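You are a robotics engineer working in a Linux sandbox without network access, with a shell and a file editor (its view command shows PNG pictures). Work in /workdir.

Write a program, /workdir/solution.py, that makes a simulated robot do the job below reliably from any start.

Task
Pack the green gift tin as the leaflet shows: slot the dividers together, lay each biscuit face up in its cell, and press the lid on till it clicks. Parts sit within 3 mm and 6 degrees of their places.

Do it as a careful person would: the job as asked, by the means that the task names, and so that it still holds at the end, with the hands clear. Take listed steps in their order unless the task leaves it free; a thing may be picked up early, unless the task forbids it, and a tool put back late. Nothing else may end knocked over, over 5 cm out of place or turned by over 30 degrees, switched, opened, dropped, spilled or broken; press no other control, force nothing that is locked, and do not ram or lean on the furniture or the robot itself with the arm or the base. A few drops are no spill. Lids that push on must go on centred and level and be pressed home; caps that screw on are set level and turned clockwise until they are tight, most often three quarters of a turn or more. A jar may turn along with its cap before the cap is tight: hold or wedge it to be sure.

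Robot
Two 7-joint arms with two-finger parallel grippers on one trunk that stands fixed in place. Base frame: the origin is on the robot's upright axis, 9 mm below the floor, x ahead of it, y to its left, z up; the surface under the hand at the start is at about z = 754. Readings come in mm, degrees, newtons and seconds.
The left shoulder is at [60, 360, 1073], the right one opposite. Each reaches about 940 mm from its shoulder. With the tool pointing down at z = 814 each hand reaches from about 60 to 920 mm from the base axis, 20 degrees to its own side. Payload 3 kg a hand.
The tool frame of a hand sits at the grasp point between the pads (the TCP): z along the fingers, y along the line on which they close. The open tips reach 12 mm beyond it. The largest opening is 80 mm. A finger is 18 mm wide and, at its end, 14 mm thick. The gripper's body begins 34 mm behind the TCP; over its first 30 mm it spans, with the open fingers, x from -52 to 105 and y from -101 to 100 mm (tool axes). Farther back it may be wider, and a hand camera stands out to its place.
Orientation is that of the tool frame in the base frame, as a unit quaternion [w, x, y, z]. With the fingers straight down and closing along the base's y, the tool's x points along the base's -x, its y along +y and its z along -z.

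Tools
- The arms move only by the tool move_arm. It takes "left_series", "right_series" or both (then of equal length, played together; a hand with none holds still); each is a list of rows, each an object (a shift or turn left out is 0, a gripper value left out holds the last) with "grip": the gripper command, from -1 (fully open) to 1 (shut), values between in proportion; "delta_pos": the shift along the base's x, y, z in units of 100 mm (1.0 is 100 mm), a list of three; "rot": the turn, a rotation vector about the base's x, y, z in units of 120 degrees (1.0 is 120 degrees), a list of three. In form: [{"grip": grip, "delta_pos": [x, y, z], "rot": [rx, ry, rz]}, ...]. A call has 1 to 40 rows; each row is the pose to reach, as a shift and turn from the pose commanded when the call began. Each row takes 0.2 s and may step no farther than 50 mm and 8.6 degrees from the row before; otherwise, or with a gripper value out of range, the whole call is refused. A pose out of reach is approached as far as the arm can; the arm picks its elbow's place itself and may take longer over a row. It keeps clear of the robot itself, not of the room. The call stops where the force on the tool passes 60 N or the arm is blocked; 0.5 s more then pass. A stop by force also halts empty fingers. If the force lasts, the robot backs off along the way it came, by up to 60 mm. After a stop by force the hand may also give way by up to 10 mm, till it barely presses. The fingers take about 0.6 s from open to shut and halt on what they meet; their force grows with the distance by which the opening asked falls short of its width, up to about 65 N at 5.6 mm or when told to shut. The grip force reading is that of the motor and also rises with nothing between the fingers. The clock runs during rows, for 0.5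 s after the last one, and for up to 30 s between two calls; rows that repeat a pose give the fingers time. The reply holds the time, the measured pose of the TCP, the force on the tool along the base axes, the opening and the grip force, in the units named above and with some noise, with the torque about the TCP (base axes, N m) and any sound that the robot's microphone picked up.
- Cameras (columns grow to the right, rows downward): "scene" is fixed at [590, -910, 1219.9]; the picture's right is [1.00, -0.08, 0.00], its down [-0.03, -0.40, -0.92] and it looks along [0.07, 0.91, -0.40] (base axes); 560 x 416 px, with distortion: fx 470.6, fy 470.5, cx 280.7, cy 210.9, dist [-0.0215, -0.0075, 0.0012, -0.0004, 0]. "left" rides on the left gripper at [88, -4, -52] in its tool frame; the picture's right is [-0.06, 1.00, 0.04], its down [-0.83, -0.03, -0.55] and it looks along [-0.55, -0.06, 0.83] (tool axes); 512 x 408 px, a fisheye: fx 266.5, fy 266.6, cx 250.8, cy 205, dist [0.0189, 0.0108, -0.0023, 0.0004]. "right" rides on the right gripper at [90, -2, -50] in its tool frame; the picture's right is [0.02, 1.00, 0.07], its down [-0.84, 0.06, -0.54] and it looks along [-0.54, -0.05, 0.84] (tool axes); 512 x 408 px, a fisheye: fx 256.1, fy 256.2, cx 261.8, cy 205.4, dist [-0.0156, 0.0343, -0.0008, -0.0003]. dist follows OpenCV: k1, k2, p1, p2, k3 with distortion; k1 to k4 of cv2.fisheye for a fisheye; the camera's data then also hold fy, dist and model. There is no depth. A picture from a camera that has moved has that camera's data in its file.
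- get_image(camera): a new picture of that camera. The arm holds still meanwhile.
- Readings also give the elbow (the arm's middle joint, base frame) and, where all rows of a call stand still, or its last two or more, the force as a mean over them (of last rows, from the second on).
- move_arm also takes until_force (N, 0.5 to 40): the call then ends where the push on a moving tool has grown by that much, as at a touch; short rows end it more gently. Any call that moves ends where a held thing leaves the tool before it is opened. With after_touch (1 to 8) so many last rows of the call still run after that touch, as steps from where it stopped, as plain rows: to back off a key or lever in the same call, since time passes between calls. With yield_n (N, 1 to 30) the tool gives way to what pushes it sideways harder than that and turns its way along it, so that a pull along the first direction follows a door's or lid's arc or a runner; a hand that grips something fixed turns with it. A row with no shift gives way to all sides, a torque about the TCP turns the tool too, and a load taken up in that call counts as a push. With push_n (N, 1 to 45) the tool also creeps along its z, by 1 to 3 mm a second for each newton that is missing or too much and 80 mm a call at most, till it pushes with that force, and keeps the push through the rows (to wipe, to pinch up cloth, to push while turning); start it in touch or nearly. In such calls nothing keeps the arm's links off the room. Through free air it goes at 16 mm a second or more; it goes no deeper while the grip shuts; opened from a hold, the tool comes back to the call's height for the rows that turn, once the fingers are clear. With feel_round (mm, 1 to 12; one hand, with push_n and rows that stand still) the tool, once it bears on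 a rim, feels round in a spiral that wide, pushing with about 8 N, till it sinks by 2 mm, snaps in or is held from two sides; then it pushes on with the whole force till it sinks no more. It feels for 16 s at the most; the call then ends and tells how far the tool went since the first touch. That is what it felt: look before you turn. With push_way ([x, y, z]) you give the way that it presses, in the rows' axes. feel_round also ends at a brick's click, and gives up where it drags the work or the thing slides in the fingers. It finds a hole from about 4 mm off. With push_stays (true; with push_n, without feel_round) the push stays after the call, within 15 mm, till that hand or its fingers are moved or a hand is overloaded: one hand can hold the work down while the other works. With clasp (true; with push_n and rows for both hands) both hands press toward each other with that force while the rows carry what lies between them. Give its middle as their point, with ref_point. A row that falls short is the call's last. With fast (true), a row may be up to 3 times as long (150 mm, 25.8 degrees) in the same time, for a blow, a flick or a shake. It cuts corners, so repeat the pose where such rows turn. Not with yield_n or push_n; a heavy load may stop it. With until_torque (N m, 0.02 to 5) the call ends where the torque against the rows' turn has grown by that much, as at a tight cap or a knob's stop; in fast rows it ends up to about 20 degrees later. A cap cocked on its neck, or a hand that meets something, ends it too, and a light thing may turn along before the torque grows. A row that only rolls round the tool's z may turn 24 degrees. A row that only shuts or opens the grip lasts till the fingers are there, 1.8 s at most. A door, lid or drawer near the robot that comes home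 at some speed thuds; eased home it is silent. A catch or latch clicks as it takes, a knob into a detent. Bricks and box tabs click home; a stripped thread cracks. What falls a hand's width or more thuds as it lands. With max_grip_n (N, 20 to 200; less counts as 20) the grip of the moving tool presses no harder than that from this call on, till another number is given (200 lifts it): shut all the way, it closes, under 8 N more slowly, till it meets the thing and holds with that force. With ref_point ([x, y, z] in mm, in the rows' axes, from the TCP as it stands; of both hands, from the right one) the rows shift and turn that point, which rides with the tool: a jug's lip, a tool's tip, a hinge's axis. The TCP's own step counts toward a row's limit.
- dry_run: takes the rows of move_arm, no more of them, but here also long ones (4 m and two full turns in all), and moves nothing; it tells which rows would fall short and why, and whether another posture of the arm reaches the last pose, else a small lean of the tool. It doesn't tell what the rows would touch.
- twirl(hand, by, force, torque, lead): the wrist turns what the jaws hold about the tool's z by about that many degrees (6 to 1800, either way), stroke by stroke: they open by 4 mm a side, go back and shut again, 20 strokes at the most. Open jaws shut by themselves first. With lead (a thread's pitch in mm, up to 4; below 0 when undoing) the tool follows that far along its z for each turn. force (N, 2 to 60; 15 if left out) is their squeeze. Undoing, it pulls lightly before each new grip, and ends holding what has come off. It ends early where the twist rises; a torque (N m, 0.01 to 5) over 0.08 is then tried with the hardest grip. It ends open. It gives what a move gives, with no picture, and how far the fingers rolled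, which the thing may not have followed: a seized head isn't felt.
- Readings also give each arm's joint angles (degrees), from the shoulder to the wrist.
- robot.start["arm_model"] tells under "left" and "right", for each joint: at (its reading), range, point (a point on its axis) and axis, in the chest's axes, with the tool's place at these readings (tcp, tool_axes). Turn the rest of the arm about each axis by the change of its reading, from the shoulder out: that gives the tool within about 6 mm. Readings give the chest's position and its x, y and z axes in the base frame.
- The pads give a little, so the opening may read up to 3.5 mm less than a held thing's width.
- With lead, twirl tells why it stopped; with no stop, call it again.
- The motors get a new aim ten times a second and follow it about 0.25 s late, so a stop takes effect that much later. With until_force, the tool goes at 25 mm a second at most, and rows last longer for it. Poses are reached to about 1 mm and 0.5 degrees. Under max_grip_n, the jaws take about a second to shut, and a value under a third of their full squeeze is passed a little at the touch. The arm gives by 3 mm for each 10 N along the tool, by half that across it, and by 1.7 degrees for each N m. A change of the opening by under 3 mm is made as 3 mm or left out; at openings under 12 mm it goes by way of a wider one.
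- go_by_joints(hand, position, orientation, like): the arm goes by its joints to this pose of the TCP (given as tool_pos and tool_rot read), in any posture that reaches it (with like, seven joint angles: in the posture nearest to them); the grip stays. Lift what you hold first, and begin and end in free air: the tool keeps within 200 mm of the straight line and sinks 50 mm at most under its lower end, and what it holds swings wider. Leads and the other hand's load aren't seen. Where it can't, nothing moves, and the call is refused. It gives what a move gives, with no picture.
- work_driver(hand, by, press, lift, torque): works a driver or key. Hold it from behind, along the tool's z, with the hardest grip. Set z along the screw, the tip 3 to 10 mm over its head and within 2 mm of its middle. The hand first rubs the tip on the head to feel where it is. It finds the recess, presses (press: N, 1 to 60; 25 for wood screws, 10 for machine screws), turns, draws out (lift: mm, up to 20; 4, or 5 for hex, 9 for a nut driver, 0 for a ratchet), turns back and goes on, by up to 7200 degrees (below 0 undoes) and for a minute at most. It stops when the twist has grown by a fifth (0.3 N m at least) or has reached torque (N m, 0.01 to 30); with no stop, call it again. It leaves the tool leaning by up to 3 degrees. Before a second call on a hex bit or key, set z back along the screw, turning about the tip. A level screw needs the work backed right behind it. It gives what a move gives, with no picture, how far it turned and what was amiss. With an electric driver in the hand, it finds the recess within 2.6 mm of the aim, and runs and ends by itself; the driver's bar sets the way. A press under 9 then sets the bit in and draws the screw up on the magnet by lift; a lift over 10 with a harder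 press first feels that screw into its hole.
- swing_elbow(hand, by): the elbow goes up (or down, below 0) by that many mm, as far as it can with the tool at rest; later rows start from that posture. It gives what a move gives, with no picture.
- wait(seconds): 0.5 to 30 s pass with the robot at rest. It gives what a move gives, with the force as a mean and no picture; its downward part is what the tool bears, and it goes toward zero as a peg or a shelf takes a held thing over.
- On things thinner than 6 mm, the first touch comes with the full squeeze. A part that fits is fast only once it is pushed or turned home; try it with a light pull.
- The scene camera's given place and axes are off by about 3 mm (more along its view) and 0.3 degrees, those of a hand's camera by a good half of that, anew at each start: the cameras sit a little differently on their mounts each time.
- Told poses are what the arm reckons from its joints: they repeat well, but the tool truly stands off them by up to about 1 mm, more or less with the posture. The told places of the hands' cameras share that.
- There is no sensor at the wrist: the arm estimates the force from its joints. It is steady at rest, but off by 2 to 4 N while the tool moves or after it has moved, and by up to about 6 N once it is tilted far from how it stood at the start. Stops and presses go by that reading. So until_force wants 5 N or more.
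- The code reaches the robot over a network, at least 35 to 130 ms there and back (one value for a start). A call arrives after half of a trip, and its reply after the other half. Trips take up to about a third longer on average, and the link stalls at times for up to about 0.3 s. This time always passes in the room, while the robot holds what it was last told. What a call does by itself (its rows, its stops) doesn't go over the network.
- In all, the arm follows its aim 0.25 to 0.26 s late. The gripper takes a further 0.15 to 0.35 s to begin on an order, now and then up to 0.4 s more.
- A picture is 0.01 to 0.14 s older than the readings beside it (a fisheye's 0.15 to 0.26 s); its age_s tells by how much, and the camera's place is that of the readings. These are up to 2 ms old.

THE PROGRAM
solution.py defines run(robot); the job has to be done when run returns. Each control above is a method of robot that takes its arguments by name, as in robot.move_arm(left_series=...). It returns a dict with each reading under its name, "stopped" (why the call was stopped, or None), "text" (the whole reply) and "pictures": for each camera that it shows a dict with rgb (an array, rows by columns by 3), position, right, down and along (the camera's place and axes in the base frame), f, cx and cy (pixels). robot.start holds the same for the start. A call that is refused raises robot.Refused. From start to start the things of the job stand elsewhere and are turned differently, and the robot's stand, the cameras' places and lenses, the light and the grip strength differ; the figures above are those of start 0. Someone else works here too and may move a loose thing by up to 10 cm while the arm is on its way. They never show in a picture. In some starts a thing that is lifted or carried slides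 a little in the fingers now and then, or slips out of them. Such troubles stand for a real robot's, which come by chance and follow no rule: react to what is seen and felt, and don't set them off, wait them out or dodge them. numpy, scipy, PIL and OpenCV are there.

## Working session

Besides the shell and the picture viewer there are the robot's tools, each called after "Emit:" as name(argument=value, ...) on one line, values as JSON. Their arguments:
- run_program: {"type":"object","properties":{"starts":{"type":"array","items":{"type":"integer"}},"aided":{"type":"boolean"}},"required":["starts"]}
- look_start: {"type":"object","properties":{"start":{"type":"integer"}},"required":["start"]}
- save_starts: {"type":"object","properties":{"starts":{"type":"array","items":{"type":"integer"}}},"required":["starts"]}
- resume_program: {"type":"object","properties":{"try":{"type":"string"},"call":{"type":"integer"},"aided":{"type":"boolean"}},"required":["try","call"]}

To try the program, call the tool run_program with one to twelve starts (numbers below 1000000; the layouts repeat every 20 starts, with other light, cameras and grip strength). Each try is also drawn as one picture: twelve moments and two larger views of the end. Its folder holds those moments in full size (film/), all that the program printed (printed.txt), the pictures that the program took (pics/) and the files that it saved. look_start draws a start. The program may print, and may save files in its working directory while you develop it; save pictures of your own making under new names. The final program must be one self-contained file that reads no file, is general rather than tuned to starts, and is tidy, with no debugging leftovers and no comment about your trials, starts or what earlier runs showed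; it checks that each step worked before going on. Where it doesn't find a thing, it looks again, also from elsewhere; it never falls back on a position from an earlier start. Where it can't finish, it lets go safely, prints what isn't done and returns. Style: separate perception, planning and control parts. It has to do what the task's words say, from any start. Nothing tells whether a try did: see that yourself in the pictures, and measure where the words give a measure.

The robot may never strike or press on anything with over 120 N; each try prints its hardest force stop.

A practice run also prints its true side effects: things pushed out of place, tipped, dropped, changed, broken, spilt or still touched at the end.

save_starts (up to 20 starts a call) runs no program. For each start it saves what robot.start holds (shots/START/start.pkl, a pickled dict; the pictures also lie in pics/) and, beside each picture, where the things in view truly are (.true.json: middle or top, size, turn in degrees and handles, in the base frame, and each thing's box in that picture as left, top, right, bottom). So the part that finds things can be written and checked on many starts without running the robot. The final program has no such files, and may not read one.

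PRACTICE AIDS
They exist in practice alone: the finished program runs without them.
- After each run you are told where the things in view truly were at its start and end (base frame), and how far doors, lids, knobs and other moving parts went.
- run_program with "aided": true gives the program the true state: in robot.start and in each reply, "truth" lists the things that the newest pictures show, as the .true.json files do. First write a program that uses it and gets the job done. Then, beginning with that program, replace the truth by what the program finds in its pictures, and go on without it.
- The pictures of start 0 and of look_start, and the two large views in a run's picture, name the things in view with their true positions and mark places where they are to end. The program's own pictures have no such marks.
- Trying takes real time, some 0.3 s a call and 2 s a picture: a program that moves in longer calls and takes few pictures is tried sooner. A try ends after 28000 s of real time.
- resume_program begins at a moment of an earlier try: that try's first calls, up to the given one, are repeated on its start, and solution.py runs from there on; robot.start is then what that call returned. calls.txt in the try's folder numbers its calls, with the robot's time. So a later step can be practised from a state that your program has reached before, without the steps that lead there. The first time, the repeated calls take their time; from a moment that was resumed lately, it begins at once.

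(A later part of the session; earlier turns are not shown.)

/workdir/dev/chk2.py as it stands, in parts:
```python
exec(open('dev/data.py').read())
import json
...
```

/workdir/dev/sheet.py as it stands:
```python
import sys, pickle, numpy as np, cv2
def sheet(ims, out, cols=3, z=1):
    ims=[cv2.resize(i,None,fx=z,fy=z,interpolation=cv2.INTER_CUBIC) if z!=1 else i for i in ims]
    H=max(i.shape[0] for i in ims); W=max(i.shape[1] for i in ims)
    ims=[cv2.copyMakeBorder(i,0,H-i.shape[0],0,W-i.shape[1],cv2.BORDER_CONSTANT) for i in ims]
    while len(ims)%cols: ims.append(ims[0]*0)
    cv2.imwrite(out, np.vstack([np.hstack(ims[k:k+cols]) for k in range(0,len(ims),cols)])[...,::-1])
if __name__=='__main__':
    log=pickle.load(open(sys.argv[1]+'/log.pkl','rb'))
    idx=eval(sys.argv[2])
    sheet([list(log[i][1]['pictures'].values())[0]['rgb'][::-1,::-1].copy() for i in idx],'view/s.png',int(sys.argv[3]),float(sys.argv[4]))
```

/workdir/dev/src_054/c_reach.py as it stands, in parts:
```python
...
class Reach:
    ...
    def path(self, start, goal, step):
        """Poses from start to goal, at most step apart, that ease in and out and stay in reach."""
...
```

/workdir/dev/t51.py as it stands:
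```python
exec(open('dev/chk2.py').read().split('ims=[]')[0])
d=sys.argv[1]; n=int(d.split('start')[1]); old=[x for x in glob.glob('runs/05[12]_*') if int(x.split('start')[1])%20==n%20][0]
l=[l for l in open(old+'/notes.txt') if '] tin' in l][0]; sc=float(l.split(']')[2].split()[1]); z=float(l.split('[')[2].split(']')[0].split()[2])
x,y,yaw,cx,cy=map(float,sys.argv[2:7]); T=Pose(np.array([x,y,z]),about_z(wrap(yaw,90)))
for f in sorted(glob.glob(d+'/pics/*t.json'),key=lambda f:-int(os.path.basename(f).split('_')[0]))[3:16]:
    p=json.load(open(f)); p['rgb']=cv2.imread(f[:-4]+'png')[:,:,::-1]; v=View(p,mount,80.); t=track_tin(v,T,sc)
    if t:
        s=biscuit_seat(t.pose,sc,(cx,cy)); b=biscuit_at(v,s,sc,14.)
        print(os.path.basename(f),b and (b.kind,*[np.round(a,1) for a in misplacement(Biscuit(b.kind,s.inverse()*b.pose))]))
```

Emit:
run_program(starts=[712,713,714,715,716,717,718,719,834,2025,31418,900004])

```text
start 712: the program ran to its end; ended at 637 s after 397 calls; force stops 0; side effects: none; picture: runs/055_start712/film.png
truly, at the start (base frame, mm): green gift tin middle [698.0, 232.0, 756.0], turned -101.0 degrees; card divider middle [441.0, 521.0, 757.0], turned 88.0 degrees; card divider middle [472.0, 519.0, 757.0], turned 88.0 degrees; card divider middle [504.0, 518.0, 757.0], turned 88.0 degrees; card divider middle [535.0, 517.0, 757.0], turned 88.0 degrees; chocolate sandwich biscuit middle [594.0, -53.0, 748.0], turned -111.0 degrees; chocolate sandwich biscuit middle [564.0, -153.0, 748.0], turned 99.0 degrees; chocolate sandwich biscuit middle [668.0, -226.0, 748.0], turned 59.0 degrees; chocolate sandwich biscuit middle [762.0, -121.0, 748.0], turned -16.0 degrees; apricot sandwich biscuit middle [597.0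, -198.0, 748.0], turned 151.0 degrees; apricot sandwich biscuit middle [740.0, -38.0, 748.0], turned 77.0 degrees; apricot sandwich biscuit middle [679.0, -152.0, 748.0], turned 173.0 degrees; apricot sandwich biscuit middle [744.0, -209.0, 748.0], turned -156.0 degrees; raspberry sandwich biscuit middle [653.0, -61.0, 748.0], turned 80.0 degrees; gift tin lid middle [660.0, 513.0, 767.0], turned 88.0 degrees; small baking tray middle [669.0, -128.0, 743.0], turned -89.0 degrees
truly, at the end (base frame, mm): green gift tin middle [637.0, 198.0, 756.0], turned -101.0 degrees; gift tin lid middle [637.0, 198.0, 782.0], turned 79.0 degrees; gift tin leaflet middle [968.0, 209.0, 873.0], turned -79.0 degrees; divider board middle [590.0, 515.0, 743.0], turned -92.0 degrees; small baking tray middle [669.0, -128.0, 743.0], turned -89.0 degrees; marble tree stand middle [695.0, 178.0, 577.0], turned -92.0 degrees; cocoa ring biscuit middle [576.0, 355.0, 525.0], turned -77.0 degrees
The tin is packed and its lid has clicked shut.

start 713: the program ran to its end; ended at 529 s after 370 calls; force stops 0; side effects: none; picture: runs/055_start713/film.png
truly, at the start (base frame, mm): green gift tin middle [601.0, -67.0, 756.0], turned 168.0 degrees; card divider middle [492.0, 257.0, 757.0], turned 93.0 degrees; card divider middle [526.0, 259.0, 757.0], turned 93.0 degrees; card divider middle [560.0, 261.0, 757.0], turned 93.0 degrees; card divider middle [594.0, 262.0, 757.0], turned 93.0 degrees; chocolate sandwich biscuit middle [618.0, -285.0, 748.0], turned -113.0 degrees; chocolate sandwich biscuit middle [497.0, -338.0, 748.0], turned -77.0 degrees; chocolate sandwich biscuit middle [627.0, -375.0, 748.0], turned -165.0 degrees; chocolate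 sandwich biscuit middle [669.0, -419.0, 748.0], turned -86.0 degrees; apricot sandwich biscuit middle [465.0, -403.0, 747.0], turned -124.0 degrees; apricot sandwich biscuit middle [552.0, -255.0, 747.0], turned 31.0 degrees; apricot sandwich biscuit middle [702.0, -310.0, 747.0], turned -102.0 degrees; apricot sandwich biscuit middle [623.0, -471.0, 747.0], turned 89.0 degrees; raspberry sandwich biscuit middle [545.0, -441.0, 747.0], turned 140.0 degrees; gift tin lid middle [762.0, 342.0, 766.0], turned 176.0 degrees; small baking tray middle [592.0, -373.0, 742.0], turned -112.0 degrees
truly, at the end (base frame, mm): green gift tin middle [600.0, -66.0, 756.0], turned 168.0 degrees; gift tin lid middle [600.0, -66.0, 785.0], turned 168.0 degrees; small baking tray middle [592.0, -373.0, 742.0], turned -112.0 degrees; gift tin leaflet middle [939.0, -129.0, 864.0], turned -85.0 degrees; divider board middle [654.0, 265.0, 743.0], turned -87.0 degrees
Could not lay the apricot biscuit in cell (-1, 0): it has moved.
The tin is packed and its lid has clicked shut.

start 714: the program ran to its end; ended at 579 s after 367 calls; force stops 0; side effects: none; picture: runs/055_start714/film.png
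truly, at the start (base frame, mm): green gift tin middle [722.0, 47.0, 766.0], turned -93.0 degrees; card divider middle [566.0, 403.0, 767.0], turned 75.0 degrees; card divider middle [600.0, 394.0, 767.0], turned 75.0 degrees; card divider middle [635.0, 385.0, 767.0], turned 75.0 degrees; card divider middle [669.0, 375.0, 767.0], turned 75.0 degrees; chocolate sandwich biscuit middle [562.0, -194.0, 757.0], turned -86.0 degrees; chocolate sandwich biscuit middle [532.0, -348.0, 757.0], turned -177.0 degrees; chocolate sandwich biscuit middle [728.0, -179.0, 757.0], turned -175.0 degrees; chocolate sandwich biscuit middle [618.0, -278.0, 757.0], turned -107.0 degrees; apricot sandwich biscuit middle [591.0, -382.0, 756.0], turned -2.0 degrees; apricot sandwich biscuit middle [639.0, -210.0, 756.0], turned -77.0 degrees; apricot sandwich biscuit middle [521.0, -272.0, 756.0], turned 65.0 degrees; apricot sandwich biscuit middle [696.0, -404.0, 756.0], turned 16.0 degrees; raspberry sandwich biscuit middle [727.0, -290.0, 756.0], turned -9.0 degrees; gift tin lid middle [806.0, 338.0, 779.0], turned 75.0 degrees; small baking tray middle [629.0, -283.0, 750.0], turned -98.0 degrees
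truly, at the end (base frame, mm): green gift tin middle [723.0, 46.0, 766.0], turned -93.0 degrees; gift tin lid middle [723.0, 46.0, 796.0], turned 87.0 degrees; gift tin leaflet middle [1008.0, -26.0, 874.0], turned -98.0 degrees; divider board middle [730.0, 359.0, 752.0], turned -105.0 degrees; small baking tray middle [629.0, -283.0, 750.0], turned -98.0 degrees
Could not lay the chocolate biscuit in cell (-1, 1): it has moved.
The tin is packed and its lid has clicked shut.

start 715: the program ran to its end; ended at 792 s after 483 calls; force stops 0; side effects: none; picture: runs/055_start715/film.png
truly, at the start (base frame, mm): green gift tin middle [641.0, -51.0, 772.0], turned -92.0 degrees; card divider middle [452.0, 230.0, 774.0], turned 89.0 degrees; card divider middle [487.0, 229.0, 774.0], turned 89.0 degrees; card divider middle [521.0, 228.0, 774.0], turned 89.0 degrees; card divider middle [556.0, 227.0, 774.0], turned 89.0 degrees; chocolate sandwich biscuit middle [480.0, -262.0, 764.0], turned -157.0 degrees; chocolate sandwich biscuit middle [501.0, -321.0, 764.0], turned 89.0 degrees; chocolate sandwich biscuit middle [592.0, -401.0, 764.0], turned 18.0 degrees; chocolate sandwich biscuit middle [651.0, -345.0, 764.0], turned -34.0 degrees; apricot sandwich biscuit middle [484.0, -396.0, 763.0], turned -180.0 degrees; apricot sandwich biscuit middle [587.0, -243.0, 763.0], turned 164.0 degrees; apricot sandwich biscuit middle [573.0, -326.0, 763.0], turned -114.0 degrees; apricot sandwich biscuit middle [651.0, -436.0, 763.0], turned -118.0 degrees; raspberry sandwich biscuit middle [686.0, -266.0, 763.0], turned -60.0 degrees; gift tin lid middle [721.0, 293.0, 784.0], turned 148.0 degrees; divider board middle [618.0, 226.0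, 759.0], turned -91.0 degrees
truly, at the end (base frame, mm): green gift tin middle [643.0, -51.0, 772.0], turned -92.0 degrees; gift tin lid middle [643.0, -51.0, 802.0], turned 89.0 degrees; gift tin leaflet middle [937.0, -91.0, 887.0], turned -91.0 degrees; small baking tray middle [578.0, -339.0, 757.0], turned -93.0 degrees; divider board middle [618.0, 226.0, 759.0], turned -91.0 degrees
Could not lay the chocolate biscuit in cell (1, 1): it has moved.
Could not lay the chocolate biscuit in cell (-1, 1): it left the fingers.
Could not lay the chocolate biscuit in cell (-1, -1): it left the fingers.
Could not lay the apricot biscuit in cell (0, 1): it left the fingers.
Could not lay the apricot biscuit in cell (0, -1): it left the fingers.
Could not set the lid on: it left the fingers.
The tin is packed and its lid has clicked shut.

start 716: the program ran to its end; ended at 603 s after 372 calls; force stops 0; side effects: none; picture: runs/055_start716/film.png
truly, at the start (base frame, mm): green gift tin middle [622.0, 94.0, 756.0], turned 143.0 degrees; card divider middle [535.0, 459.0, 757.0], turned 74.0 degrees; card divider middle [564.0, 450.0, 757.0], turned 74.0 degrees; card divider middle [594.0, 441.0, 757.0], turned 74.0 degrees; card divider middle [624.0, 433.0, 757.0], turned 74.0 degrees; chocolate sandwich biscuit middle [703.0, -285.0, 749.0], turned -112.0 degrees; chocolate sandwich biscuit middle [538.0, -313.0, 749.0], turned 87.0 degrees; chocolate sandwich biscuit middle [610.0, -136.0, 749.0], turned -138.0 degrees; chocolate sandwich biscuit middle [701.0, -198.0, 749.0], turned 19.0 degrees; apricot sandwich biscuit middle [529.0, -233.0, 749.0], turned 133.0 degrees; apricot sandwich biscuit middle [613.0, -306.0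, 749.0], turned 50.0 degrees; apricot sandwich biscuit middle [619.0, -211.0, 749.0], turned 143.0 degrees; apricot sandwich biscuit middle [728.0, -147.0, 749.0], turned 132.0 degrees; raspberry sandwich biscuit middle [547.0, -139.0, 749.0], turned -169.0 degrees; gift tin lid middle [843.0, 398.0, 765.0], turned 51.0 degrees; small baking tray middle [631.0, -212.0, 744.0], turned -87.0 degrees
truly, at the end (base frame, mm): green gift tin middle [623.0, 92.0, 756.0], turned 144.0 degrees; gift tin lid middle [623.0, 92.0, 783.0], turned 54.0 degrees; gift tin leaflet middle [937.0, 25.0, 875.0], turned -94.0 degrees; small baking tray middle [631.0, -212.0, 744.0], turned -87.0 degrees; divider board middle [677.0, 417.0, 744.0], turned -106.0 degrees
Could not lay the apricot biscuit in cell (0, 1): it has moved.
The tin is packed and its lid has clicked shut.

start 717: the program ran to its end; ended at 852 s after 495 calls; force stops 0; side effects: none; picture: runs/055_start717/film.png
truly, at the start (base frame, mm): green gift tin middle [714.0, 161.0, 772.0], turned -89.0 degrees; card divider middle [466.0, 421.0, 773.0], turned 87.0 degrees; card divider middle [498.0, 420.0, 773.0], turned 87.0 degrees; card divider middle [531.0, 418.0, 773.0], turned 88.0 degrees; card divider middle [563.0, 417.0, 773.0], turned 87.0 degrees; chocolate sandwich biscuit middle [707.0, -111.0, 765.0], turned 13.0 degrees; chocolate sandwich biscuit middle [528.0, -127.0, 765.0], turned -137.0 degrees; chocolate sandwich biscuit middle [638.0, -241.0, 765.0], turned -73.0 degrees; chocolate sandwich biscuit middle [712.0, -198.0, 765.0], turned -60.0 degrees; apricot sandwich biscuit middle [541.0, -221.0, 764.0], turned -25.0 degrees; apricot sandwich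 biscuit middle [629.0, -68.0, 764.0], turned 179.0 degrees; apricot sandwich biscuit middle [615.0, -140.0, 764.0], turned 22.0 degrees; apricot sandwich biscuit middle [704.0, -45.0, 764.0], turned -56.0 degrees; raspberry sandwich biscuit middle [528.0, -39.0, 764.0], turned -14.0 degrees; gift tin lid middle [717.0, 480.0, 783.0], turned 117.0 degrees; small baking tray middle [630.0, -132.0, 759.0], turned -88.0 degrees
truly, at the end (base frame, mm): green gift tin middle [685.0, 143.0, 772.0], turned -90.0 degrees; gift tin lid middle [685.0, 143.0, 800.0], turned 90.0 degrees; gift tin leaflet middle [968.0, 190.0, 885.0], turned -92.0 degrees; divider board middle [622.0, 414.0, 759.0], turned -93.0 degrees; small baking tray middle [631.0, -135.0, 759.0], turned -87.0 degrees
Could not slot in divider 1: it left the fingers.
Could not slot in divider 2: it left the fingers.
The tin is packed and its lid has clicked shut.

start 718: the program ran to its end; ended at 634 s after 402 calls; force stops 0; side effects: none; picture: runs/055_start718/film.png
truly, at the start (base frame, mm): green gift tin middle [747.0, -183.0, 775.0], turned -89.0 degrees; card divider middle [583.0, 196.0, 776.0], turned 75.0 degrees; card divider middle [617.0, 186.0, 776.0], turned 75.0 degrees; card divider middle [651.0, 177.0, 776.0], turned 75.0 degrees; card divider middle [685.0, 168.0, 776.0], turned 75.0 degrees; chocolate sandwich biscuit middle [605.0, -366.0, 767.0], turned -161.0 degrees; chocolate sandwich biscuit middle [758.0, -371.0, 767.0], turned 82.0 degrees; chocolate sandwich biscuit middle [659.0, -539.0, 767.0], turned -169.0 degrees; chocolate sandwich biscuit middle [770.0, -463.0, 767.0], turned -68.0 degrees; apricot sandwich biscuit middle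 [571.0, -454.0, 766.0], turned 21.0 degrees; apricot sandwich biscuit middle [680.0, -373.0, 766.0], turned -144.0 degrees; apricot sandwich biscuit middle [688.0, -466.0, 766.0], turned 124.0 degrees; apricot sandwich biscuit middle [750.0, -531.0, 766.0], turned 104.0 degrees; raspberry sandwich biscuit middle [584.0, -532.0, 766.0], turned 48.0 degrees; gift tin lid middle [861.0, 212.0, 786.0], turned 48.0 degrees; divider board middle [745.0, 152.0, 761.0], turned -105.0 degrees
truly, at the end (base frame, mm): green gift tin middle [647.0, -126.0, 775.0], turned -89.0 degrees; gift tin lid middle [647.0, -126.0, 805.0], turned 91.0 degrees; divider board middle [745.0, 152.0, 761.0], turned -105.0 degrees; gift tin leaflet middle [1009.0, -182.0, 889.0], turned -99.0 degrees; small baking tray middle [679.0, -458.0, 760.0], turned -90.0 degrees; marble tree stand middle [702.0, -131.0, 595.0], turned -79.0 degrees
The tin is packed and its lid has clicked shut.

start 719: the program ran to its end; ended at 555 s after 361 calls; force stops 0; side effects: none; picture: runs/055_start719/film.png
truly, at the start (base frame, mm): green gift tin middle [738.0, -37.0, 758.0], turned 85.0 degrees; card divider middle [517.0, 186.0, 759.0], turned 96.0 degrees; card divider middle [549.0, 189.0, 759.0], turned 96.0 degrees; card divider middle [581.0, 192.0, 759.0], turned 96.0 degrees; card divider middle [612.0, 195.0, 759.0], turned 96.0 degrees; chocolate sandwich biscuit middle [600.0, -275.0, 751.0], turned -176.0 degrees; chocolate sandwich biscuit middle [559.0, -350.0, 751.0], turned 36.0 degrees; chocolate sandwich biscuit middle [650.0, -452.0, 751.0], turned -168.0 degrees; chocolate sandwich biscuit middle [719.0, -381.0, 751.0], turned -85.0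 degrees; apricot sandwich biscuit middle [562.0, -443.0, 750.0], turned 126.0 degrees; apricot sandwich biscuit middle [692.0, -299.0, 750.0], turned 154.0 degrees; apricot sandwich biscuit middle [641.0, -371.0, 750.0], turned 130.0 degrees; apricot sandwich biscuit middle [730.0, -491.0, 750.0], turned 56.0 degrees; raspberry sandwich biscuit middle [762.0, -300.0, 750.0], turned 41.0 degrees; gift tin lid middle [756.0, 274.0, 769.0], turned -48.0 degrees; small baking tray middle [665.0, -382.0, 745.0], turned -98.0 degrees
truly, at the end (base frame, mm): green gift tin middle [714.0, -31.0, 758.0], turned 85.0 degrees; gift tin lid middle [714.0, -31.0, 785.0], turned -94.0 degrees; gift tin leaflet middle [968.0, -116.0, 863.0], turned -83.0 degrees; divider board middle [669.0, 200.0, 746.0], turned -84.0 degrees; small baking tray middle [665.0, -382.0, 745.0], turned -98.0 degrees
The tin is packed and its lid has clicked shut.

start 834: the program ran to its end; ended at 643 s after 396 calls; force stops 0; side effects: none; picture: runs/055_start834/film.png
truly, at the start (base frame, mm): green gift tin middle [722.0, 47.0, 766.0], turned -93.0 degrees; card divider middle [566.0, 403.0, 767.0], turned 75.0 degrees; card divider middle [600.0, 394.0, 767.0], turned 75.0 degrees; card divider middle [635.0, 385.0, 767.0], turned 75.0 degrees; card divider middle [669.0, 375.0, 767.0], turned 75.0 degrees; chocolate sandwich biscuit middle [562.0, -194.0, 757.0], turned -86.0 degrees; chocolate sandwich biscuit middle [532.0, -348.0, 757.0], turned -177.0 degrees; chocolate sandwich biscuit middle [728.0, -179.0, 757.0], turned -175.0 degrees; chocolate sandwich biscuit middle [618.0, -278.0, 757.0], turned -107.0 degrees; apricot sandwich biscuit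 middle [591.0, -382.0, 756.0], turned -2.0 degrees; apricot sandwich biscuit middle [639.0, -210.0, 756.0], turned -77.0 degrees; apricot sandwich biscuit middle [521.0, -272.0, 756.0], turned 65.0 degrees; apricot sandwich biscuit middle [696.0, -404.0, 756.0], turned 16.0 degrees; raspberry sandwich biscuit middle [727.0, -290.0, 756.0], turned -9.0 degrees; gift tin lid middle [806.0, 338.0, 779.0], turned 75.0 degrees; small baking tray middle [629.0, -283.0, 750.0], turned -98.0 degrees
truly, at the end (base frame, mm): green gift tin middle [723.0, 47.0, 766.0], turned -93.0 degrees; gift tin lid middle [723.0, 47.0, 796.0], turned 87.0 degrees; gift tin leaflet middle [1008.0, -26.0, 874.0], turned -98.0 degrees; divider board middle [730.0, 359.0, 752.0], turned -105.0 degrees; small baking tray middle [629.0, -283.0, 750.0], turned -98.0 degrees
Could not lay the apricot biscuit in cell (-1, 0): it left the fingers.
The tin is packed and its lid has clicked shut.

start 2025: the program ran to its end; ended at 618 s after 384 calls; force stops 0; side effects: none; picture: runs/055_start2025/film.png
truly, at the start (base frame, mm): green gift tin middle [780.0, -53.0, 762.0], turned 83.0 degrees; card divider middle [613.0, 233.0, 763.0], turned -84.0 degrees; card divider middle [648.0, 237.0, 763.0], turned 96.0 degrees; card divider middle [683.0, 241.0, 763.0], turned 96.0 degrees; card divider middle [717.0, 245.0, 763.0], turned 96.0 degrees; chocolate sandwich biscuit middle [677.0, -333.0, 753.0], turned -128.0 degrees; chocolate sandwich biscuit middle [581.0, -415.0, 753.0], turned -22.0 degrees; chocolate sandwich biscuit middle [649.0, -520.0, 753.0], turned 124.0 degrees; chocolate sandwich biscuit middle [790.0, -333.0, 753.0], turned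 -167.0 degrees; apricot sandwich biscuit middle [574.0, -494.0, 752.0], turned 165.0 degrees; apricot sandwich biscuit middle [617.0, -349.0, 752.0], turned 140.0 degrees; apricot sandwich biscuit middle [667.0, -447.0, 752.0], turned -124.0 degrees; apricot sandwich biscuit middle [760.0, -512.0, 752.0], turned -108.0 degrees; raspberry sandwich biscuit middle [749.0, -443.0, 752.0], turned -101.0 degrees; gift tin lid middle [904.0, 330.0, 772.0], turned 154.0 degrees; small baking tray middle [683.0, -433.0, 746.0], turned -97.0 degrees
truly, at the end (base frame, mm): green gift tin middle [712.0, -21.0, 762.0], turned 84.0 degrees; gift tin lid middle [712.0, -21.0, 792.0], turned 174.0 degrees; divider board middle [779.0, 252.0, 748.0], turned -84.0 degrees; gift tin leaflet middle [1022.0, -138.0, 879.0], turned -92.0 degrees; small baking tray middle [683.0, -433.0, 746.0], turned -97.0 degrees; cocoa ring biscuit middle [731.0, 87.0, 527.0], turned -80.0 degrees
The tin is packed and its lid has clicked shut.

start 31418: the program ran to its end; ended at 567 s after 363 calls; force stops 0; side effects: none; picture: runs/055_start31418/film.png
truly, at the start (base frame, mm): green gift tin middle [747.0, -183.0, 775.0], turned -89.0 degrees; card divider middle [583.0, 196.0, 776.0], turned 75.0 degrees; card divider middle [617.0, 186.0, 776.0], turned 75.0 degrees; card divider middle [651.0, 177.0, 776.0], turned 75.0 degrees; card divider middle [685.0, 168.0, 776.0], turned 75.0 degrees; chocolate sandwich biscuit middle [605.0, -366.0, 767.0], turned -161.0 degrees; chocolate sandwich biscuit middle [758.0, -371.0, 767.0], turned 82.0 degrees; chocolate sandwich biscuit middle [659.0, -539.0, 767.0], turned -169.0 degrees; chocolate sandwich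 biscuit middle [770.0, -463.0, 767.0], turned -68.0 degrees; apricot sandwich biscuit middle [571.0, -454.0, 766.0], turned 21.0 degrees; apricot sandwich biscuit middle [680.0, -373.0, 766.0], turned -144.0 degrees; apricot sandwich biscuit middle [688.0, -466.0, 766.0], turned 124.0 degrees; apricot sandwich biscuit middle [750.0, -531.0, 766.0], turned 104.0 degrees; raspberry sandwich biscuit middle [584.0, -532.0, 766.0], turned 48.0 degrees; gift tin lid middle [861.0, 212.0, 786.0], turned 48.0 degrees; small baking tray middle [679.0, -458.0, 760.0], turned -90.0 degrees
truly, at the end (base frame, mm): green gift tin middle [644.0, -129.0, 775.0], turned -88.0 degrees; gift tin lid middle [644.0, -129.0, 805.0], turned 92.0 degrees; divider board middle [745.0, 152.0, 761.0], turned -105.0 degrees; gift tin leaflet middle [1009.0, -182.0, 889.0], turned -99.0 degrees; small baking tray middle [679.0, -458.0, 760.0], turned -90.0 degrees; marble tree stand middle [702.0, -131.0, 595.0], turned -79.0 degrees
The tin is packed and its lid has clicked shut.

start 900004: the program ran to its end; ended at 679 s after 401 calls; force stops 0; side effects: none; picture: runs/055_start900004/film.png
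truly, at the start (base frame, mm): green gift tin middle [758.0, 178.0, 762.0], turned 26.0 degrees; card divider middle [568.0, 475.0, 763.0], turned 94.0 degrees; card divider middle [602.0, 478.0, 763.0], turned 94.0 degrees; card divider middle [637.0, 480.0, 763.0], turned 94.0 degrees; card divider middle [671.0, 483.0, 763.0], turned 94.0 degrees; chocolate sandwich biscuit middle [666.0, -89.0, 753.0], turned 24.0 degrees; chocolate sandwich biscuit middle [715.0, -136.0, 753.0], turned -87.0 degrees; chocolate sandwich biscuit middle [810.0, -191.0, 753.0], turned -66.0 degrees; chocolate sandwich biscuit middle [864.0, -110.0, 753.0], turned 16.0 degrees; apricot sandwich biscuit middle [707.0, -229.0, 753.0], turned -150.0 degrees; apricot sandwich biscuit middle [846.0, 9.0, 753.0], turned 87.0 degrees; apricot sandwich biscuit middle [790.0, -105.0, 753.0], turned -54.0 degrees; apricot sandwich biscuit middle [910.0, -157.0, 753.0], turned 3.0 degrees; raspberry sandwich biscuit middle [744.0, -64.0, 753.0], turned 116.0 degrees; gift tin lid middle [819.0, 586.0, 773.0], turned -7.0 degrees; divider board middle [733.0, 488.0, 749.0], turned -86.0 degrees
truly, at the end (base frame, mm): green gift tin middle [687.0, 138.0, 762.0], turned 26.0 degrees; gift tin lid middle [687.0, 138.0, 792.0], turned -64.0 degrees; small baking tray middle [784.0, -125.0, 747.0], turned -69.0 degrees; gift tin leaflet middle [1072.0, 168.0, 871.0], turned -84.0 degrees; divider board middle [733.0, 488.0, 749.0], turned -86.0 degrees
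Could not lay the raspberry biscuit in cell (0, 0): it left the fingers.
The tin is packed and its lid has clicked shut.
```

```bash
cd /workdir && python3 dev/chk2.py 055; ls runs/055_start715/film; python3 - <<'E'
exec(open('dev/data.py').read())
ims=[]
for d in sorted(glob.glob('runs/05[45]_*')):
    F=sorted(glob.glob(d+'/film/*.png')); F=[f for f in F if 'end' not in os.path.basename(f)] or F
    im=cv2.imread(F[min(11,len(F)-1)])[:,:,::-1].copy(); im=cv2.resize(im,(280,208),interpolation=cv2.INTER_AREA); cv2.putText(im,d.split('start')[1],(3,14),0,.5,(255,255,0)); ims.append(im)
sheet(ims,'view/ends.png',6,1.0)
E
grep -c "left the fingers" runs/05[45]_*/printed.txt | grep -v ":0"; grep -h Could runs/05[45]_*/printed.txt | sed 's/ in cell ([^)]*)//; s/chocolate \|apricot \|raspberry //; s/divider ./divider/' | sort | uniq -c; grep -l "has moved" runs/05[45]_*/printed.txt | wc -l
```

```text
2025 394_left.json c0.5/-0 c0.5/-0 c1.0/2 c0.3/1 a0.8/2 a0.5/-0 a0.5/1 a0.3/0 r0.5/1
31418 379_left.json c0.9/-1 c0.6/0 c0.3/1 c1.4/-2 a1.2/1 a0.7/0 a1.1/0 a0.3/-1 r0.6/-0
712 408_left.json c1.1/0 c0.5/1 c1.2/-0 a!0.3/21 a0.8/-0 a1.7/0 a0.3/-0 a1.6/0 r1.5/1
713 385_left.json c1.6/0 c0.2/-0 c1.0/0 c1.6/-1 a1.2/0 a0.9/0 a0.4/-0 a1.5/-1 r1.1/1
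714 389_left.json c0.8/0 c0.8/0 c0.6/0 c0.6/1 a0.7/0 a0.5/0 a0.4/0 a1.3/-0 r1.3/0
715 504_left.json c0.6/0 c0.9/-0 c1.0/-2 c1.5/1 a0.5/-0 a0.2/0 a0.8/0 a0.6/0 r1.4/-1
716 386_left.json c0.7/0 c0.4/1 c1.7/2 - a1.0/-1 a0.5/-0 a0.9/-0 a1.4/-0 r1.1/0
717 510_left.json c0.7/-2 c1.0/2 c1.1/0 c3.1/-1 a1.1/-0 a0.7/1 a1.4/0 a1.0/1 r0.3/2
718 423_left.json c0.2/1 c0.3/1 c0.7/-1 c0.9/-0 a0.4/1 a0.6/0 a1.5/-1 a1.5/-0 r1.9/1
719 372_left.json c0.6/-0 c0.7/-0 c0.8/-0 c1.5/-0 a0.4/-0 a0.5/-1 a0.8/0 a0.5/-1 r0.9/0
834 413_left.json c0.6/1 c1.0/-4 c0.6/1 c0.7/1 a0.6/1 a0.8/-0 a0.8/0 a0.1/0 r0.5/0
900004 423_left.json c1.8/-0 c0.4/-0 c0.3/0 c1.3/-0 a0.8/-0 a0.5/-1 a1.0/-0 a1.2/-0 r0.6/-1
00_0s.png
01_33s.png
02_75s.png
03_97s.png
04_141s.png
05_180s.png
06_255s.png
07_318s.png
08_448s.png
09_555s.png
10_727s.png
11_792s.png
runs/054_start703/printed.txt:2
runs/054_start711/printed.txt:1
runs/055_start715/printed.txt:5
runs/055_start717/printed.txt:2
runs/055_start834/printed.txt:1
runs/055_start900004/printed.txt:1
      2 Could not bring the tin within reach: it has moved.
      6 Could not lay the biscuit: it has moved.
      7 Could not lay the biscuit: it left the fingers.
      1 Could not lay the biscuit: the fingers missed it.
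      3 Could not set the lid on: it left the fingers.
      2 Could not slot in divider: it left the fingers.
8
```

View /workdir/view/chk_055.png

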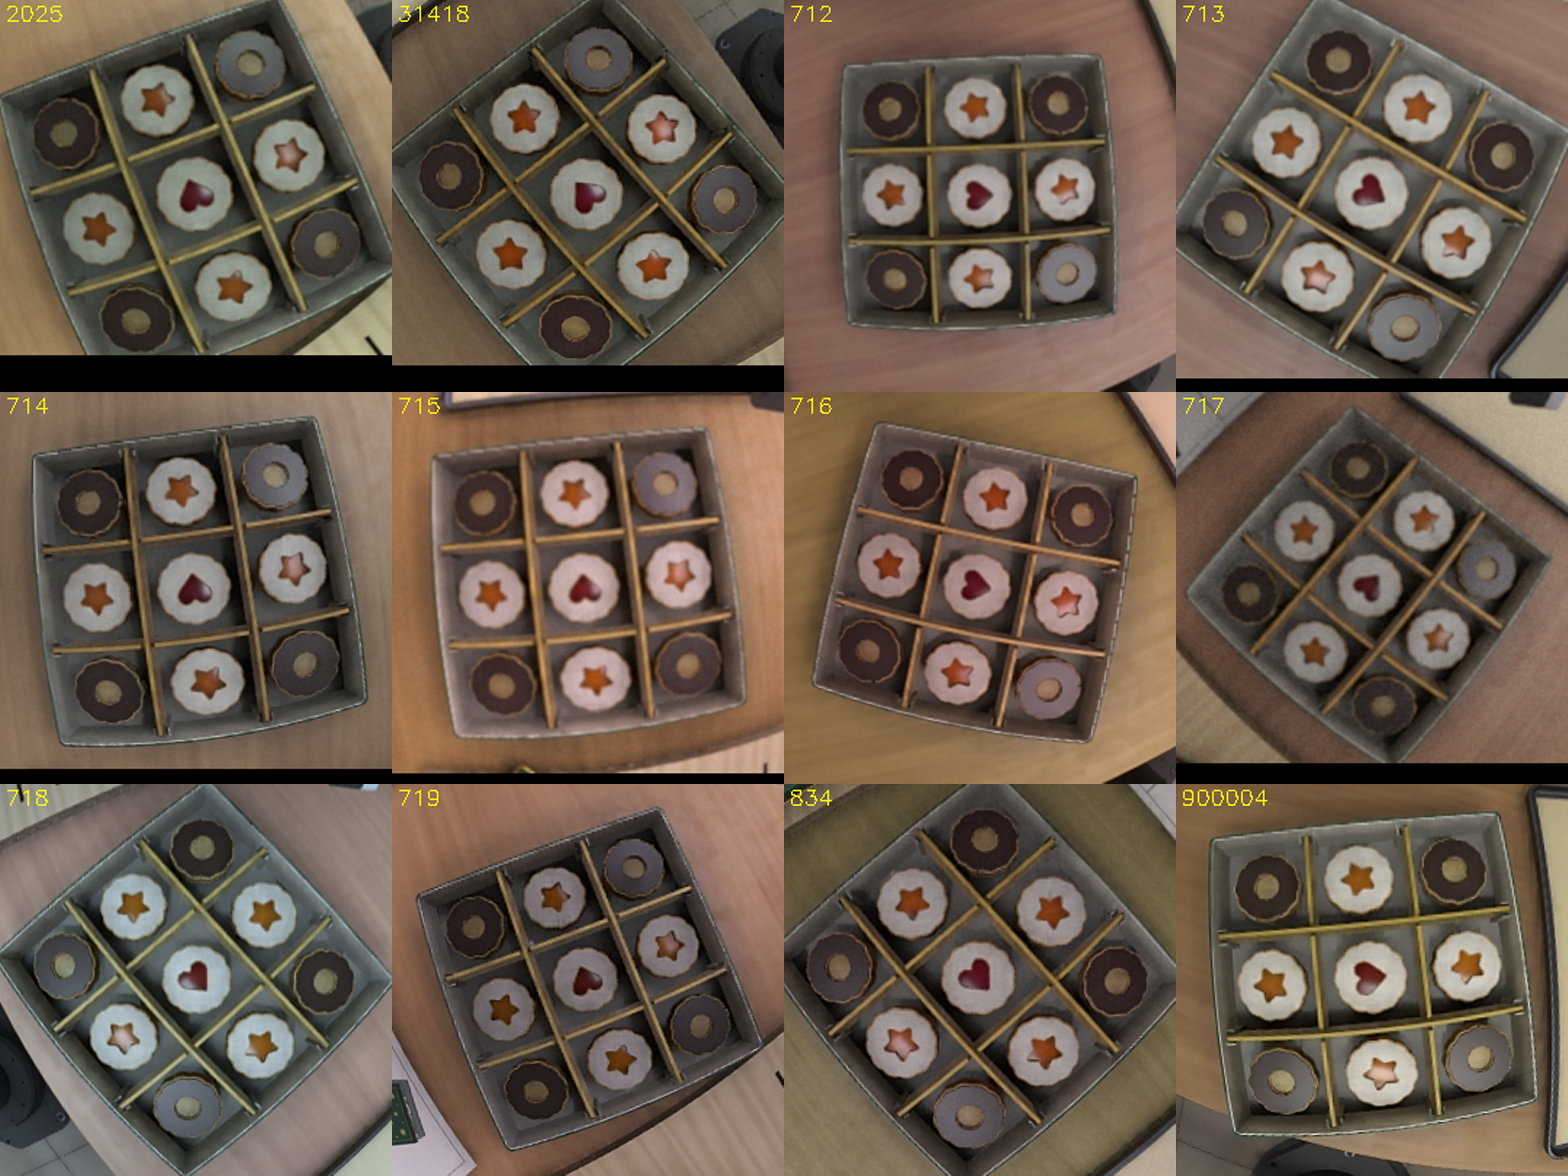

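View /workdir/view/ends.png

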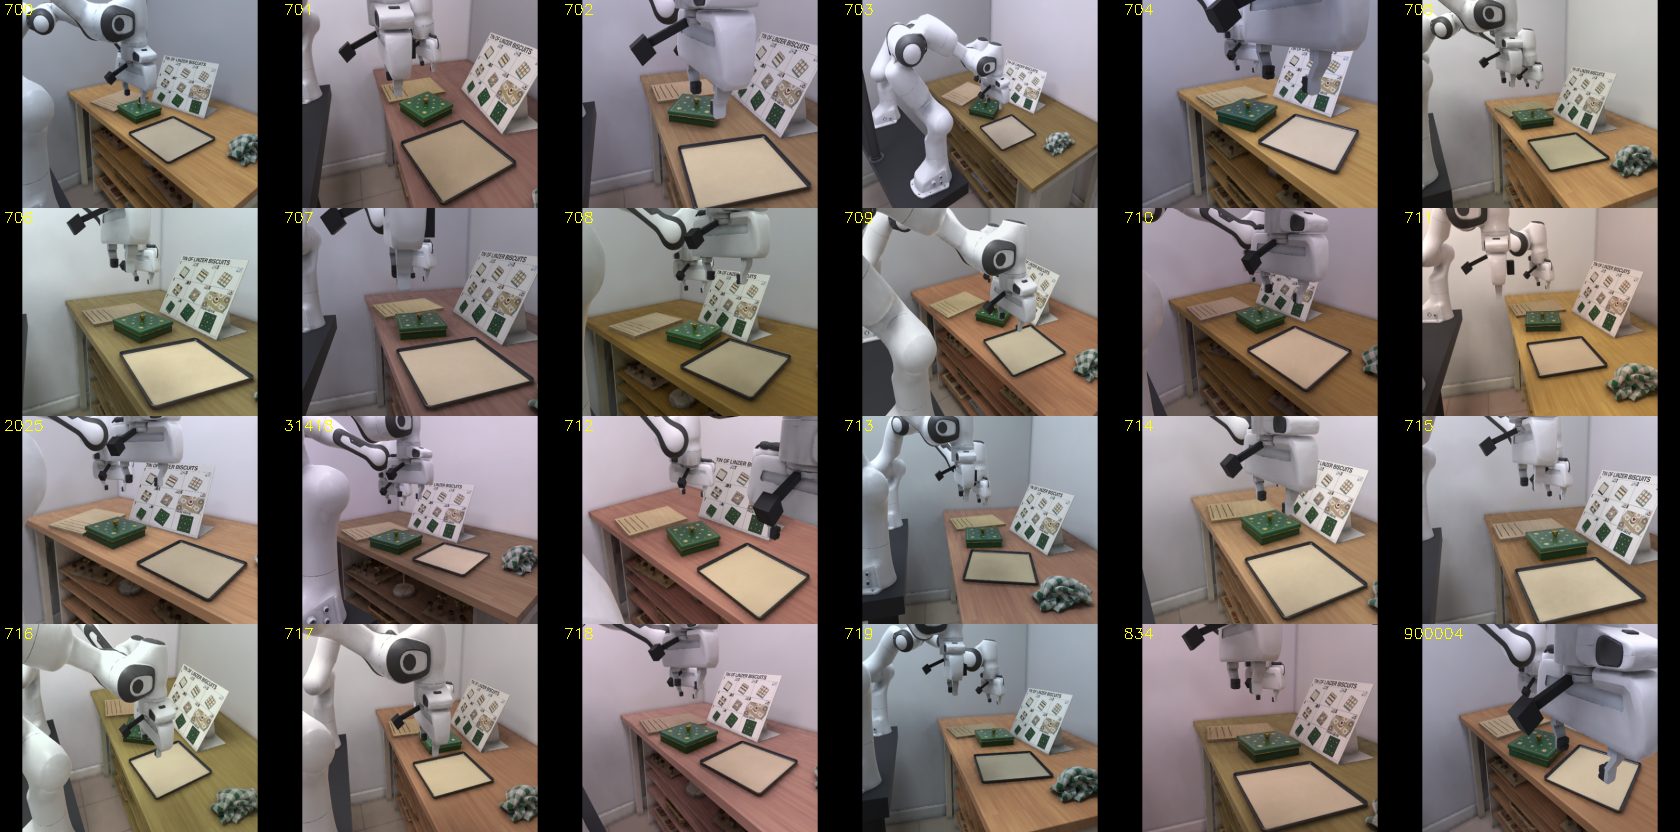

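```bash
cd /workdir && sed -i 's/\[3:16\]/[3:30]/' dev/t51.py; echo 712; python3 dev/t51.py runs/055_start712 637 198 -101 -1 -1 | grep -v None; echo 716; python3 dev/t51.py runs/055_start716 623 92 144 -1 -1| grep -v None; echo 717; python3 dev/t51.py runs/055_start717 685 143 -90 -1 -1| grep -v None; grep -nE "open\(|pickle|imread|truth|start [0-9]|trial|debug" solution.py; grep -n "print(" solution.py; cmp solution.py runs/055_start717/solution.py && echo same
```

```text
712
415_left.json ('chocolate', array([-0.1, -0.2,  0. ]), np.float64(1.4))
413_left.json ('chocolate', array([ 0. , -0.1,  0. ]), np.float64(1.2))
411_left.json ('chocolate', array([ 0. , -0.1,  0. ]), np.float64(1.0))
408_left.json ('apricot', array([-0.1, -0.3,  0. ]), np.float64(21.1))
400_left.json ('chocolate', array([-0.1, -0.2,  0. ]), np.float64(1.2))
398_left.json ('chocolate', array([ 0. , -0.2,  0. ]), np.float64(1.0))
396_left.json ('chocolate', array([ 0.1, -0.2,  0. ]), np.float64(1.3))
377_left.json ('chocolate', array([-0.1, -0.9,  0. ]), np.float64(0.6))
373_right.json ('chocolate', array([-0.7, -0.8,  0. ]), np.float64(2.4))
367_right.json ('chocolate', array([ 0.2, -0.1,  0. ]), np.float64(0.9))
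356_right.json ('chocolate', array([-0.5, -0.6,  0. ]), np.float64(0.7))
350_right.json ('chocolate', array([ 0., -0.,  0.]), np.float64(0.8))
338_left.json ('chocolate', array([-0. , -0.2,  0. ]), np.float64(1.1))
336_left.json ('chocolate', array([-0. , -0.1,  0. ]), np.float64(0.9))
334_left.json ('chocolate', array([ 0.1, -0.2,  0. ]), np.float64(1.3))
716
392_left.json ('chocolate', array([ 0.2, -0.7,  0. ]), np.float64(0.7))
390_left.json ('chocolate', array([ 0.3, -0.8,  0. ]), np.float64(0.5))
388_left.json ('chocolate', array([ 0.3, -0.9,  0. ]), np.float64(0.9))
379_left.json ('chocolate', array([-0.7, -2.9,  0. ]), np.float64(2.4))
376_right.json ('chocolate', array([-0.4, -1.4,  0. ]), np.float64(0.2))
370_right.json ('chocolate', array([ 0.1, -0.7,  0. ]), np.float64(1.2))
359_right.json ('chocolate', array([-0.3, -1.3,  0. ]), np.float64(1.1))
353_right.json ('chocolate', array([ 0.3, -0.6,  0. ]), np.float64(0.5))
342_right.json ('chocolate', array([-0.4, -1.3,  0. ]), np.float64(-0.1))
336_right.json ('chocolate', array([ 0.1, -0.6,  0. ]), np.float64(0.4))
325_right.json ('chocolate', array([-0.3, -1.3,  0. ]), np.float64(1.2))
308_right.json ('chocolate', array([-0.5, -1.6,  0. ]), np.float64(2.1))
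306_right.json ('chocolate', array([-0.6, -2.1,  0. ]), np.float64(1.9))
302_left.json ('chocolate', array([-0.2, -1.4,  0. ]), np.float64(0.6))
717
516_left.json ('chocolate', array([-2.1, -0.6,  0. ]), np.float64(-0.1))
514_left.json ('chocolate', array([-1.8, -0.5,  0. ]), np.float64(-0.2))
512_left.json ('chocolate', array([-1.9, -0.6,  0. ]), np.float64(-0.0))
510_left.json ('chocolate', array([-2.8, -1.3,  0. ]), np.float64(-1.0))
501_left.json ('chocolate', array([-2.1, -0.6,  0. ]), np.float64(-0.4))
499_left.json ('chocolate', array([-2.1, -0.5,  0. ]), np.float64(-0.6))
497_left.json ('chocolate', array([-2. , -0.6,  0. ]), np.float64(0.1))
495_left.json ('chocolate', array([-2.6, -1.3,  0. ]), np.float64(-2.7))
489_left.json ('chocolate', array([-1.6, -1.1,  0. ]), np.float64(-0.6))
479_left.json ('chocolate', array([-2.4, -1.2,  0. ]), np.float64(2.0))
477_left.json ('chocolate', array([-2.2, -0.5,  0. ]), np.float64(-0.7))
475_left.json ('chocolate', array([-2. , -0.5,  0. ]), np.float64(0.2))
473_left.json ('chocolate', array([-2. , -0.7,  0. ]), np.float64(-0.4))
471_left.json ('chocolate', array([-2.7, -1.4,  0. ]), np.float64(1.8))
465_left.json ('chocolate', array([-1.9, -0.6,  0. ]), np.float64(-0.8))
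454_left.json ('chocolate', array([-2.1, -0.6,  0. ]), np.float64(-0.7))
452_left.json ('chocolate', array([-1.9, -0.6,  0. ]), np.float64(0.2))
450_left.json ('chocolate', array([-1.9, -0.6,  0. ]), np.float64(0.1))
442_left.json ('chocolate', array([-1.7, -0.6,  0. ]), np.float64(-0.3))
1109:                print("Not done: " + "; ".join(name for name, _ in steps[number:]) + ".")
1111:        print("The tin is packed and its lid has clicked shut.")
1118:            print(f"Could not {name}: {trouble}.")
same
```

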